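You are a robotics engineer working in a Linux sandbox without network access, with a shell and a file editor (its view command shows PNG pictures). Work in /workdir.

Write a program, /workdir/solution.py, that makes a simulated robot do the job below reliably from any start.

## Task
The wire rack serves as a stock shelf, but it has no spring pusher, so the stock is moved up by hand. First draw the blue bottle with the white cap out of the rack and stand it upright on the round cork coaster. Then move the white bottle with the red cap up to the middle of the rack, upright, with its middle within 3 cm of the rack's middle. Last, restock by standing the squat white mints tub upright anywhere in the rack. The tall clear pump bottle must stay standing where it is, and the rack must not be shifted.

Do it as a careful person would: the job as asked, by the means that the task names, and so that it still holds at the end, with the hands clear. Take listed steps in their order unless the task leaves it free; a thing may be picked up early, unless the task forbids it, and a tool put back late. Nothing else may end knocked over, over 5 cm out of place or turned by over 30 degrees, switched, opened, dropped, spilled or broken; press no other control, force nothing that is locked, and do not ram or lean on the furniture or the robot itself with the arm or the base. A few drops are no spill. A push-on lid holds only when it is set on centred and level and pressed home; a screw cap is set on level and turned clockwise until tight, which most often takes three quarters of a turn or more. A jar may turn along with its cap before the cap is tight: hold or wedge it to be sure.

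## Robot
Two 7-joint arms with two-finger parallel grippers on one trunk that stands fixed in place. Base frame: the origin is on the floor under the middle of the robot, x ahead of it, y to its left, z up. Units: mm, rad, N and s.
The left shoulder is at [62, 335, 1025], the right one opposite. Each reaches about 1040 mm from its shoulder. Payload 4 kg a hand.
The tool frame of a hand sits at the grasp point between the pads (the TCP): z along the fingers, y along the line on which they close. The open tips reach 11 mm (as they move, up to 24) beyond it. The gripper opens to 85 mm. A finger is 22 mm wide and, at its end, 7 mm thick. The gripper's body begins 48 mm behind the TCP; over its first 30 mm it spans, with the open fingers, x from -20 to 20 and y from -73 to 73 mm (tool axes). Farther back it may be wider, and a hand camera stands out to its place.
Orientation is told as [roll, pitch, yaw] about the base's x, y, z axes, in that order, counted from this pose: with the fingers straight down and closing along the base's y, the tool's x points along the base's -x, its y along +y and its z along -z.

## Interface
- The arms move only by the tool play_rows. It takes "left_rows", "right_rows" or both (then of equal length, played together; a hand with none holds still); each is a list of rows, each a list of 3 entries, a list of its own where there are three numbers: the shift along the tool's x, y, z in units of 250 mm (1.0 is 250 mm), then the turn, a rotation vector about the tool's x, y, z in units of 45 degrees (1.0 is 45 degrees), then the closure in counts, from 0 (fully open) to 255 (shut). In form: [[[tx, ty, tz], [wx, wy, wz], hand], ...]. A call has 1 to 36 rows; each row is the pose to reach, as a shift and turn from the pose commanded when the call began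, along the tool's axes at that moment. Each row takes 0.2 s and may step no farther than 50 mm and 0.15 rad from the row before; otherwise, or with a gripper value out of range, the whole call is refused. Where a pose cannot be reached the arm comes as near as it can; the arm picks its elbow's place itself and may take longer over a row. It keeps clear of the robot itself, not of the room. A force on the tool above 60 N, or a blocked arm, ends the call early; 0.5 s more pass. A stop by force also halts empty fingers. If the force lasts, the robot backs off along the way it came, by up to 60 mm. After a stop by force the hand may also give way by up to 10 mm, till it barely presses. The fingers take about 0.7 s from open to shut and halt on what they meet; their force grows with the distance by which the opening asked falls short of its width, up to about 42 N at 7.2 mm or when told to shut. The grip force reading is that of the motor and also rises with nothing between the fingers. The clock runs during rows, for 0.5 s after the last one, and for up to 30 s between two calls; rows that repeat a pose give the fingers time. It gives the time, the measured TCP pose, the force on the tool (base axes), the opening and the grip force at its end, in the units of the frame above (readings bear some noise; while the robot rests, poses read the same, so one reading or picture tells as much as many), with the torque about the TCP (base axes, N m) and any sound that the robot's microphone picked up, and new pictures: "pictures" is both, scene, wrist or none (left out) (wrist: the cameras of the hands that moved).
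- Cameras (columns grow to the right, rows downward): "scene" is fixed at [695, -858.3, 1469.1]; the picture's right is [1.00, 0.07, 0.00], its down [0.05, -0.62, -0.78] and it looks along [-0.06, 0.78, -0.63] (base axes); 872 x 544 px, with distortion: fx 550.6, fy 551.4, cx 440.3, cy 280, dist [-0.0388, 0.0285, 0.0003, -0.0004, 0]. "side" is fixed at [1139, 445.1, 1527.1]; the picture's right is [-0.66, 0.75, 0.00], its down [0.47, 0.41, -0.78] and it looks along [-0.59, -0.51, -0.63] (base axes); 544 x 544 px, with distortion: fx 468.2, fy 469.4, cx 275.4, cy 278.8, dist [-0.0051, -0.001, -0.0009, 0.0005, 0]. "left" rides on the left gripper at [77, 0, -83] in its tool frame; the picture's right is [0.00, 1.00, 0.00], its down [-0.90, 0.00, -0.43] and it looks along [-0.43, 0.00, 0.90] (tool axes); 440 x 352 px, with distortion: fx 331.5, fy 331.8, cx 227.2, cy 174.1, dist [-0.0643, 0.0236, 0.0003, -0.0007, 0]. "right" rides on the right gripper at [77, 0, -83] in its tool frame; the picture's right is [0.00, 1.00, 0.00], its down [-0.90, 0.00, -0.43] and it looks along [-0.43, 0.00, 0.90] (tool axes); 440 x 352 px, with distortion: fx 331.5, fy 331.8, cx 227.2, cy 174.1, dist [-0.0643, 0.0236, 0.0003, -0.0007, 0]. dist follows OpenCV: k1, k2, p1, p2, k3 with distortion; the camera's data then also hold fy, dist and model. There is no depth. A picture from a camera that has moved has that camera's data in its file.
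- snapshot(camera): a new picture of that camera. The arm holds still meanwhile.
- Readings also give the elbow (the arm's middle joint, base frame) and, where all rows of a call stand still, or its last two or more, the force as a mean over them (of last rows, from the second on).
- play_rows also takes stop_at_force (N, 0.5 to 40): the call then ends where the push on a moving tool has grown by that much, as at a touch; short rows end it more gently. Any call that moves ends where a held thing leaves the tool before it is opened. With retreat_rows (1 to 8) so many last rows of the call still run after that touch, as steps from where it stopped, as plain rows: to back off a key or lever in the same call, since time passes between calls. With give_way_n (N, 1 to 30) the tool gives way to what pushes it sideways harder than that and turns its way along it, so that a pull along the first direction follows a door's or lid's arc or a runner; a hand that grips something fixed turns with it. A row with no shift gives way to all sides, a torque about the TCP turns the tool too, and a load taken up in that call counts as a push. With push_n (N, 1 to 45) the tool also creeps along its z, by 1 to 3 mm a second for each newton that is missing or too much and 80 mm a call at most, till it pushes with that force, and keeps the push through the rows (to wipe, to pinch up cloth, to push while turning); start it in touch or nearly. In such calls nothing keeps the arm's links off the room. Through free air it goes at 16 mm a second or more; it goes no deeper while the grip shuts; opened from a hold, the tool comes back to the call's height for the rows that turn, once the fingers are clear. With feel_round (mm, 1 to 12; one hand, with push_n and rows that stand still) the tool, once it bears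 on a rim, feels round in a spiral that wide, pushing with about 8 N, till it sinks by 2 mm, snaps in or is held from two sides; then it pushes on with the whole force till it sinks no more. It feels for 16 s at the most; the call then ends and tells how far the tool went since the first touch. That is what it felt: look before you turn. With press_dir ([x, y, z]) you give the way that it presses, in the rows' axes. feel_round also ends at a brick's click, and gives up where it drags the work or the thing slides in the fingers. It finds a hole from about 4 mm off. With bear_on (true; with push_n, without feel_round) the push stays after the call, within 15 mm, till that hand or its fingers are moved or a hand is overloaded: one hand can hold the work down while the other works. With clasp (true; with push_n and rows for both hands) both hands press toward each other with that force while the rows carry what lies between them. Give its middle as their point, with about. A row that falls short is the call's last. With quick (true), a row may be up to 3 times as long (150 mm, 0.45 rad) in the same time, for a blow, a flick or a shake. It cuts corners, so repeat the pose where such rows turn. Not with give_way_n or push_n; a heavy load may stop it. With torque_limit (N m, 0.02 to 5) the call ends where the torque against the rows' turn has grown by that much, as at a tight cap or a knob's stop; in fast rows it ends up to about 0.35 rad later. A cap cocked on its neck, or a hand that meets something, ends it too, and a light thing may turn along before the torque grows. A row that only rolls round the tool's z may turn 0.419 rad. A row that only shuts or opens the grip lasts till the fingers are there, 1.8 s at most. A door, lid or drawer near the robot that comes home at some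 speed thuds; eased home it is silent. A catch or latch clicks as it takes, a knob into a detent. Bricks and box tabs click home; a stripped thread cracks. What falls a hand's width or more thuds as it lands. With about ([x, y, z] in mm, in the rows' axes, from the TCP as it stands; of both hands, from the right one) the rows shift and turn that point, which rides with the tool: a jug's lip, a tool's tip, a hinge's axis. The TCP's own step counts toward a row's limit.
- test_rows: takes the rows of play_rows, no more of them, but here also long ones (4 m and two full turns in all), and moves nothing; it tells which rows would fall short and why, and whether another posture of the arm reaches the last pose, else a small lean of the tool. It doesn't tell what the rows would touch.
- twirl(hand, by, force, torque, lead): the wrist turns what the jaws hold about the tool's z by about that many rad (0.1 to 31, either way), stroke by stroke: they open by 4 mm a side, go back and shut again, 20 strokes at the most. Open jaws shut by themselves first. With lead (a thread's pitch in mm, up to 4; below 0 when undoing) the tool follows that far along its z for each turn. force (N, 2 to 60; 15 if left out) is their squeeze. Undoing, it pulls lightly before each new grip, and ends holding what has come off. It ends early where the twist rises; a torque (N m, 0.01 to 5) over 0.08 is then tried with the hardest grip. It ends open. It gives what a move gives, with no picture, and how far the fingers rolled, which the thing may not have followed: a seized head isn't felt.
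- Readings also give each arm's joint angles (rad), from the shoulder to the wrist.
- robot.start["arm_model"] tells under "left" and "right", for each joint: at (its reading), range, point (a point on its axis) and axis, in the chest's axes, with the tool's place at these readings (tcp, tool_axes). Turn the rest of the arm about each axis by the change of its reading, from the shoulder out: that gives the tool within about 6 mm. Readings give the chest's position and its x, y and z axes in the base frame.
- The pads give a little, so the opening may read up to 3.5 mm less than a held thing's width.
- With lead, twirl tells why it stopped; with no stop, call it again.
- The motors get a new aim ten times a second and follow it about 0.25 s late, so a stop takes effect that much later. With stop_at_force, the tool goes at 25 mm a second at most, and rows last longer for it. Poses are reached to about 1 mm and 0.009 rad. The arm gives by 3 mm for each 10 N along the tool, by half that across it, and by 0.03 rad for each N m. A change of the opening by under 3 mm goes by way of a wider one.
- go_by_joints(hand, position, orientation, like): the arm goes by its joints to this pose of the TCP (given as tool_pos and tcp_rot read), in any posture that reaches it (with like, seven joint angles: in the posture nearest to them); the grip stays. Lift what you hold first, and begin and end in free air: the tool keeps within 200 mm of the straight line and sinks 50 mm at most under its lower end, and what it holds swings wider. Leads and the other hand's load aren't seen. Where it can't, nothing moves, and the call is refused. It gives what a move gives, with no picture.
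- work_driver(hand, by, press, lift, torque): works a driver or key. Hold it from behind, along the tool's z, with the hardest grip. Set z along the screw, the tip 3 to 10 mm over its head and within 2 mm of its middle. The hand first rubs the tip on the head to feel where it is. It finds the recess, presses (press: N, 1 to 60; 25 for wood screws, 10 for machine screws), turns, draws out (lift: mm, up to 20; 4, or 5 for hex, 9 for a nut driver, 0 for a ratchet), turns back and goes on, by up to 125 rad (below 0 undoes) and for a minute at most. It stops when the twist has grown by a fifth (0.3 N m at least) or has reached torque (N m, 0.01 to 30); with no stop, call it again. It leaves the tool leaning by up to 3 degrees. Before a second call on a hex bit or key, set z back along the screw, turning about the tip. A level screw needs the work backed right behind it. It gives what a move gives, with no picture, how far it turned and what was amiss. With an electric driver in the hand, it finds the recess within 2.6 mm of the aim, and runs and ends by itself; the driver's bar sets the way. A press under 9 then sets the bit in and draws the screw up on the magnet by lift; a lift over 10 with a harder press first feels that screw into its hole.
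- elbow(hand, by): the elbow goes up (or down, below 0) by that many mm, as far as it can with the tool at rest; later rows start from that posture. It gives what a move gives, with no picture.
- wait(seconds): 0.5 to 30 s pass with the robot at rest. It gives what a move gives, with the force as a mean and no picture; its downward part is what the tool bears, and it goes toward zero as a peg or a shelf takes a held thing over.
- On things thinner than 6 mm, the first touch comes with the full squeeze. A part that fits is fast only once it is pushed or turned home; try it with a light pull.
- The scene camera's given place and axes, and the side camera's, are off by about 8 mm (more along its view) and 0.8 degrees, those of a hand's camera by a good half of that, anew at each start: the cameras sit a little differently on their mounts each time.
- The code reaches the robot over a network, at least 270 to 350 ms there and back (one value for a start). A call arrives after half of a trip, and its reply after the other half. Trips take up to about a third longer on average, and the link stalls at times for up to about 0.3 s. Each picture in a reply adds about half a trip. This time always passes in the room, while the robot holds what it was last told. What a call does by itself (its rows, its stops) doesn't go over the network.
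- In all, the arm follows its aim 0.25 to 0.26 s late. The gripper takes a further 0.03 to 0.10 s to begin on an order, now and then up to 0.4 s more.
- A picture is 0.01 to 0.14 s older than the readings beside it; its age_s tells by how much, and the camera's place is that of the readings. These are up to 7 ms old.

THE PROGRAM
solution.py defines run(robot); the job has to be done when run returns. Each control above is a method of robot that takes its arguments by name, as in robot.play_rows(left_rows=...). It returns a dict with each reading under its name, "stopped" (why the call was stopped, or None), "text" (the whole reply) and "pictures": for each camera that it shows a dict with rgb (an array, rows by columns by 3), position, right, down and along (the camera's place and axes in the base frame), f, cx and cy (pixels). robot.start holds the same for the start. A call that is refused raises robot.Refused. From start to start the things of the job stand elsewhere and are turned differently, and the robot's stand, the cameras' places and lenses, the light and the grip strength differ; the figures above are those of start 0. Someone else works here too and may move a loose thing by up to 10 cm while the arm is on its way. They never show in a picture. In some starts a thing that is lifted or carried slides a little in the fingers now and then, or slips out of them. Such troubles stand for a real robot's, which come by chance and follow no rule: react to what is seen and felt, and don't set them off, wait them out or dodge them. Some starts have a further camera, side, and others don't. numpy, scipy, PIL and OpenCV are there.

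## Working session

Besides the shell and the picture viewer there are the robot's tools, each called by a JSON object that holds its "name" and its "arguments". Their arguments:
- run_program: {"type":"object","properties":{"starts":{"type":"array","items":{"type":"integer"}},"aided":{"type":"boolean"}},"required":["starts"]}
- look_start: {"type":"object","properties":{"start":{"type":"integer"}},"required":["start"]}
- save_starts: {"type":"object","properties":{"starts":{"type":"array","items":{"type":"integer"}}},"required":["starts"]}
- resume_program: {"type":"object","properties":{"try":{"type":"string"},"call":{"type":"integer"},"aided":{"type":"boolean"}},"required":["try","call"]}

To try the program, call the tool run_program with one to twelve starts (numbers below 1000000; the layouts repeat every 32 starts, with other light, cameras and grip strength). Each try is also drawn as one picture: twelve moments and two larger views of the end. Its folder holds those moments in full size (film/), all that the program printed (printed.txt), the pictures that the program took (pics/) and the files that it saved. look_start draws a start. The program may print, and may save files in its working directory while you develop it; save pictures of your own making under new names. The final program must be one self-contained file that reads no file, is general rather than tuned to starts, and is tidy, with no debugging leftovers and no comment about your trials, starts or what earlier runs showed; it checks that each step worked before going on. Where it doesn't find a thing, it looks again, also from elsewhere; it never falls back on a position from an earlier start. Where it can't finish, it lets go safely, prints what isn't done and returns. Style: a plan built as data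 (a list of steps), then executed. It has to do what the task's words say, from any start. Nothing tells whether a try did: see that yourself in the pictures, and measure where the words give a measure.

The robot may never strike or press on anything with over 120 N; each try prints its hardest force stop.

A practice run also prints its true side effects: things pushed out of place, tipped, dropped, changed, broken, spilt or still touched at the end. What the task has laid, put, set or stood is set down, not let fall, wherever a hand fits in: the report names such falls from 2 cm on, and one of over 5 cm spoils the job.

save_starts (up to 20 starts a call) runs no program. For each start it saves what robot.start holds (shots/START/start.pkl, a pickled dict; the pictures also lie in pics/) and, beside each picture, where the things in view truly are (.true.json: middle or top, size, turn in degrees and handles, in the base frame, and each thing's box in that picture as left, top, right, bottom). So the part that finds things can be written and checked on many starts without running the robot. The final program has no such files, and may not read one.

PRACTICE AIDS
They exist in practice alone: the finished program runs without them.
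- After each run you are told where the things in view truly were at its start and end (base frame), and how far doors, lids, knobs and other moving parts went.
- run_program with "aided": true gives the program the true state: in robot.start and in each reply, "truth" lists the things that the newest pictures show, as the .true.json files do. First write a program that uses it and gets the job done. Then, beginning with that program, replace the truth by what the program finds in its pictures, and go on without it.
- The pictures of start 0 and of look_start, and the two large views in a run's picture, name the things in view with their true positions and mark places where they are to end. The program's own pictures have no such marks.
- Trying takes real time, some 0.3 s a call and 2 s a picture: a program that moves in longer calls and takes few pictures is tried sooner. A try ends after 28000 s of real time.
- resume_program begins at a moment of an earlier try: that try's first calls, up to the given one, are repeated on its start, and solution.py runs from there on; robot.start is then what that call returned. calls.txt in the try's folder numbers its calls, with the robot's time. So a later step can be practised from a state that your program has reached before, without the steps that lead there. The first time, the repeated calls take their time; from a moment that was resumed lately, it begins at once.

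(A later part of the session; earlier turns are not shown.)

{"name": "run_program", "arguments": {"starts": [779002,512408,433789,351178,785523,190847]}}

```text
start 779002: the program ran to its end; ended at 302 s after 124 calls; force stops 0; side effects: none; picture: runs/033_start779002/film.png
truly, at the start (base frame, mm): hand lotion bottle middle [702.0, -270.0, 825.0], turned -90.0 degrees; coaster top [641.0, 296.0, 774.0], turned -65.0 degrees; lens cleaner bottle middle [890.0, -278.0, 827.0], turned -91.0 degrees; wire rack top [767.0, -192.0, 778.0], turned -90.0 degrees; mints tub middle [720.0, -485.0, 794.0], turned -90.0 degrees; hand gel bottle middle [822.0, -263.0, 848.0], turned -107.0 degrees; hand lotion cap middle [702.0, -270.0, 892.0], turned -90.0 degrees; mints cap middle [720.0, -485.0, 820.0], turned -90.0 degrees; gel pump middle [824.0, -255.0, 961.0], slid to -0.0 (shut 0.0, open 14.0); gel pump collar middle [822.0, -263.0, 860.0], turned -107.0 degrees
truly, at the end (base frame, mm): hand lotion bottle middle [640.0, 298.0, 831.0], turned -92.0 degrees; coaster top [641.0, 296.0, 774.0], turned -65.0 degrees; lens cleaner bottle middle [766.0, -193.0, 836.0], turned -103.0 degrees; wire rack top [767.0, -192.0, 778.0], turned -90.0 degrees; mints tub middle [769.0, -96.0, 804.0], turned -88.0 degrees; hand gel bottle middle [822.0, -263.0, 848.0], turned -107.0 degrees; hand lotion cap middle [640.0, 298.0, 898.0], turned -92.0 degrees; gel pump middle [824.0, -255.0, 961.0], slid to -0.0 (shut 0.0, open 14.0); gel pump collar middle [822.0, -263.0, 860.0], turned -107.0 degrees; lens cleaner cap middle [766.0, -192.0, 902.0], turned -103.0 degrees; coaster middle [641.0, 296.0, 771.0], turned -65.0 degrees
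truly, parts that move: gel pump slides from 0 (shut) to 14 (open) mm: -0 at the start, -0 to -0 on the way, -0 at the end

start 512408: the program ran to its end; ended at 247 s after 118 calls; force stops 0; side effects: none; picture: runs/033_start512408/film.png
truly, at the start (base frame, mm): hand lotion bottle middle [802.0, 103.0, 825.0], turned -90.0 degrees; coaster top [860.0, 460.0, 774.0], turned -11.0 degrees; lens cleaner bottle middle [941.0, 102.0, 825.0], turned -88.0 degrees; wire rack top [872.0, 103.0, 778.0], turned -90.0 degrees; mints tub middle [820.0, -182.0, 794.0], turned -90.0 degrees; hand gel bottle middle [855.0, 196.0, 811.0], turned -85.0 degrees; gel pump middle [745.0, 217.0, 797.0], slid to -0.0 (shut 0.0, open 14.0); hand lotion cap middle [802.0, 103.0, 892.0], turned -90.0 degrees; gel pump collar middle [843.0, 198.0, 809.0], turned -85.0 degrees
truly, at the end (base frame, mm): hand lotion bottle middle [860.0, 463.0, 831.0], turned -92.0 degrees; coaster top [860.0, 460.0, 774.0], turned -11.0 degrees; lens cleaner bottle middle [872.0, 104.0, 836.0], turned -89.0 degrees; wire rack top [872.0, 103.0, 778.0], turned -90.0 degrees; mints tub middle [870.0, 22.0, 805.0], turned -88.0 degrees; hand gel bottle middle [855.0, 196.0, 811.0], turned -85.0 degrees; hand lotion cap middle [860.0, 463.0, 898.0], turned -92.0 degrees
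truly, parts that move: gel pump slides from 0 (shut) to 14 (open) mm: -0 at the start, -0 to -0 on the way, -0 at the end; latch of network plug A turns from 0 (shut) to 4 (open) degrees: -0 at the start, -0 to -0 on the way, -0 at the end

start 433789: the program ran to its end; ended at 256 s after 124 calls; force stops 0; side effects: none; picture: runs/033_start433789/film.png
truly, at the start (base frame, mm): hand lotion bottle middle [752.0, 223.0, 825.0], turned -90.0 degrees; coaster top [739.0, 712.0, 774.0], turned -164.0 degrees; lens cleaner bottle middle [884.0, 254.0, 827.0], turned -100.0 degrees; wire rack top [822.0, 163.0, 778.0], turned -90.0 degrees; mints tub middle [770.0, -72.0, 794.0], turned -90.0 degrees; hand gel bottle middle [890.0, 56.0, 812.0], turned -118.0 degrees; hand lotion cap middle [752.0, 223.0, 892.0], turned -90.0 degrees
truly, at the end (base frame, mm): hand lotion bottle middle [735.0, 717.0, 831.0], turned -92.0 degrees; coaster top [739.0, 712.0, 774.0], turned -164.0 degrees; lens cleaner bottle middle [822.0, 162.0, 836.0], turned -110.0 degrees; wire rack top [822.0, 163.0, 778.0], turned -90.0 degrees; mints tub middle [824.0, 259.0, 804.0], turned -45.0 degrees; hand gel bottle middle [890.0, 56.0, 812.0], turned -118.0 degrees
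truly, parts that move: gel pump slides from 0 (shut) to 14 (open) mm: -0 at the start, -0 to -0 on the way, -0 at the end; latch of network plug A turns from 0 (shut) to 4 (open) degrees: -0 at the start, -0 to -0 on the way, -0 at the end

start 351178: the program ran to its end; ended at 248 s after 124 calls; force stops 0; side effects: none; picture: runs/033_start351178/film.png
truly, at the start (base frame, mm): hand lotion bottle middle [752.0, 74.0, 825.0], turned -90.0 degrees; coaster top [753.0, 425.0, 774.0], turned -107.0 degrees; lens cleaner bottle middle [892.0, 74.0, 825.0], turned -90.0 degrees; wire rack top [822.0, 4.0, 778.0], turned -90.0 degrees; mints tub middle [770.0, -211.0, 794.0], turned -90.0 degrees; hand gel bottle middle [892.0, 1.0, 851.0], turned -89.0 degrees; mints cap middle [770.0, -211.0, 820.0], turned -90.0 degrees
truly, at the end (base frame, mm): hand lotion bottle middle [753.0, 425.0, 831.0], turned -89.0 degrees; coaster top [753.0, 425.0, 774.0], turned -107.0 degrees; lens cleaner bottle middle [818.0, 2.0, 836.0], turned -76.0 degrees; wire rack top [822.0, 4.0, 778.0], turned -90.0 degrees; mints tub middle [820.0, -78.0, 805.0], turned -92.0 degrees; hand gel bottle middle [892.0, 1.0, 851.0], turned -89.0 degrees; hand lotion cap middle [753.0, 425.0, 898.0], turned -89.0 degrees
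truly, parts that move: gel pump slides from 0 (shut) to 14 (open) mm: -0 at the start, -0 to -0 on the way, -0 at the end; latch of network plug A turns from 0 (shut) to 4 (open) degrees: -0 at the start, -0 to -0 on the way, -0 at the end

start 785523: the program ran to its end; ended at 255 s after 124 calls; force stops 0; side effects: none; picture: runs/033_start785523/film.png
truly, at the start (base frame, mm): hand lotion bottle middle [752.0, 11.0, 825.0], turned -90.0 degrees; coaster top [794.0, 488.0, 774.0], turned -44.0 degrees; lens cleaner bottle middle [892.0, 11.0, 825.0], turned -90.0 degrees; wire rack top [822.0, -59.0, 778.0], turned -90.0 degrees; mints tub middle [770.0, -274.0, 794.0], turned -90.0 degrees; hand gel bottle middle [877.0, -140.0, 848.0], turned -90.0 degrees; mints cap middle [770.0, -274.0, 820.0], turned -90.0 degrees; hand lotion cap middle [752.0, 11.0, 892.0], turned -90.0 degrees; gel pump middle [877.0, -132.0, 961.0], slid to -0.0 (shut 0.0, open 14.0); gel pump collar middle [877.0, -140.0, 860.0], turned -90.0 degrees
truly, at the end (base frame, mm): hand lotion bottle middle [793.0, 489.0, 831.0], turned -90.0 degrees; coaster top [794.0, 488.0, 774.0], turned -44.0 degrees; lens cleaner bottle middle [821.0, -60.0, 836.0], turned -88.0 degrees; wire rack top [822.0, -59.0, 778.0], turned -90.0 degrees; mints tub middle [825.0, 37.0, 804.0], turned -102.0 degrees; hand gel bottle middle [877.0, -140.0, 848.0], turned -90.0 degrees; hand lotion cap middle [793.0, 489.0, 898.0], turned -90.0 degrees
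truly, parts that move: gel pump slides from 0 (shut) to 14 (open) mm: -0 at the start, -0 to -0 on the way, -0 at the end; latch of network plug A turns from 0 (shut) to 4 (open) degrees: -0 at the start, -0 to -0 on the way, -0 at the end

start 190847: the program ran to its end; ended at 258 s after 123 calls; force stops 0; side effects: none; picture: runs/033_start190847/film.png
truly, at the start (base frame, mm): hand lotion bottle middle [802.0, -129.0, 825.0], turned -90.0 degrees; coaster top [792.0, 342.0, 774.0], turned -109.0 degrees; lens cleaner bottle middle [942.0, -129.0, 825.0], turned -90.0 degrees; wire rack top [872.0, -199.0, 778.0], turned -90.0 degrees; mints tub middle [820.0, -414.0, 794.0], turned -90.0 degrees; hand gel bottle middle [927.0, -281.0, 848.0], turned -90.0 degrees
truly, at the end (base frame, mm): hand lotion bottle middle [793.0, 343.0, 831.0], turned -90.0 degrees; coaster top [792.0, 342.0, 774.0], turned -109.0 degrees; lens cleaner bottle middle [871.0, -200.0, 836.0], turned -89.0 degrees; wire rack top [872.0, -199.0, 778.0], turned -90.0 degrees; mints tub middle [875.0, -117.0, 804.0], turned -167.0 degrees; hand gel bottle middle [927.0, -281.0, 848.0], turned -90.0 degrees; hand lotion cap middle [793.0, 343.0, 898.0], turned -90.0 degrees
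truly, parts that move: gel pump slides from 0 (shut) to 14 (open) mm: -0 at the start, -0 to -0 on the way, -0 at the end
```

```bash
cd /workdir; md5sum solution.py runs/03[0-3]_*/solution.py | awk '{print $1}' | sort | uniq -c; wc -c runs/03[0-3]_*/printed.txt | tail -1; cat runs/03[0-3]_*/printed.txt | head
```

```text
     25 9e5364c9cdbe79890c5bbe41027287eb
0 total
```

View /workdir/runs/031_start614385/film.png

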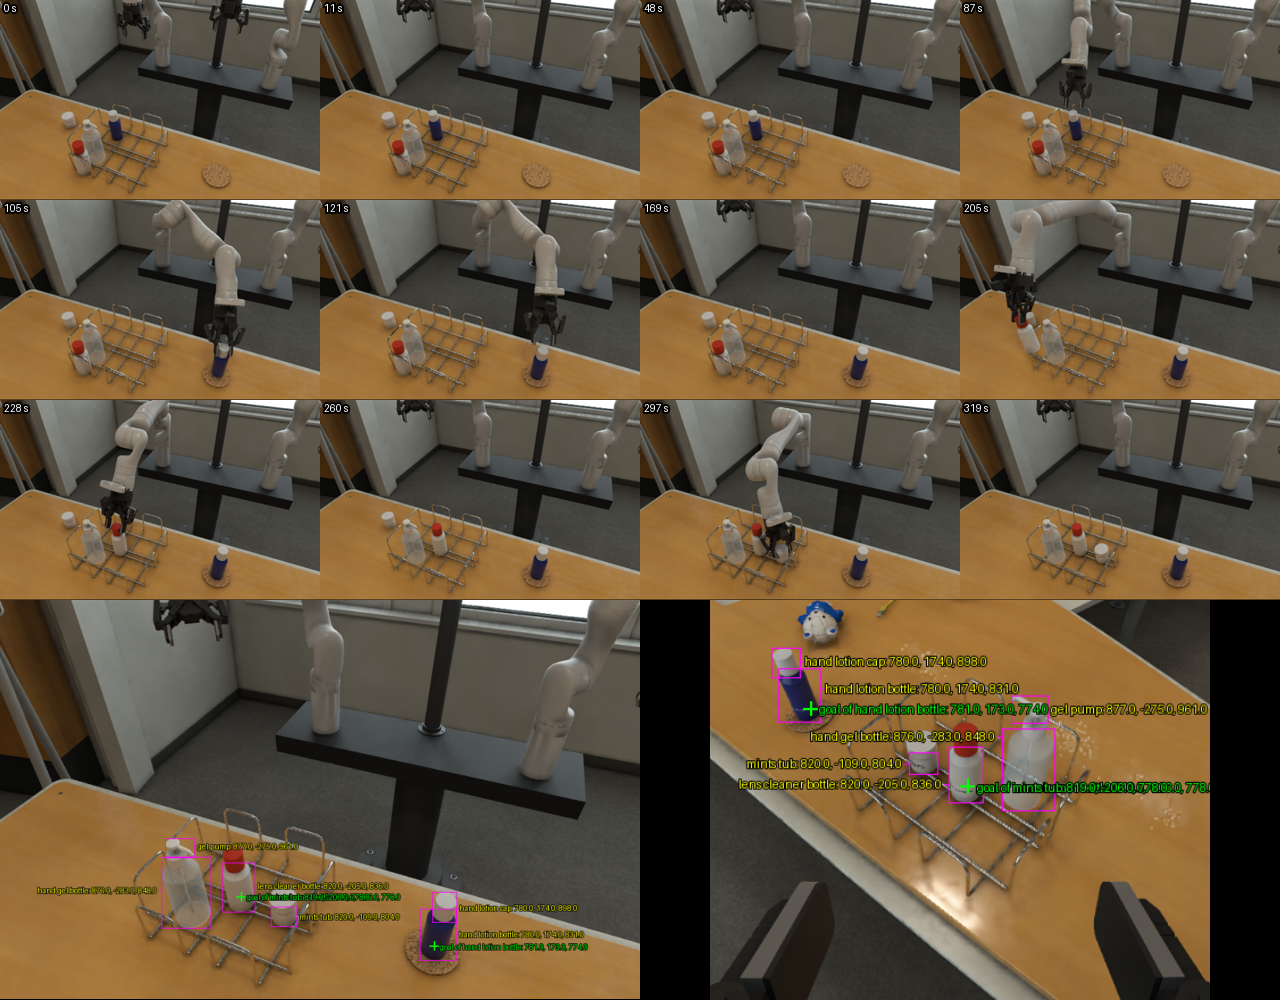

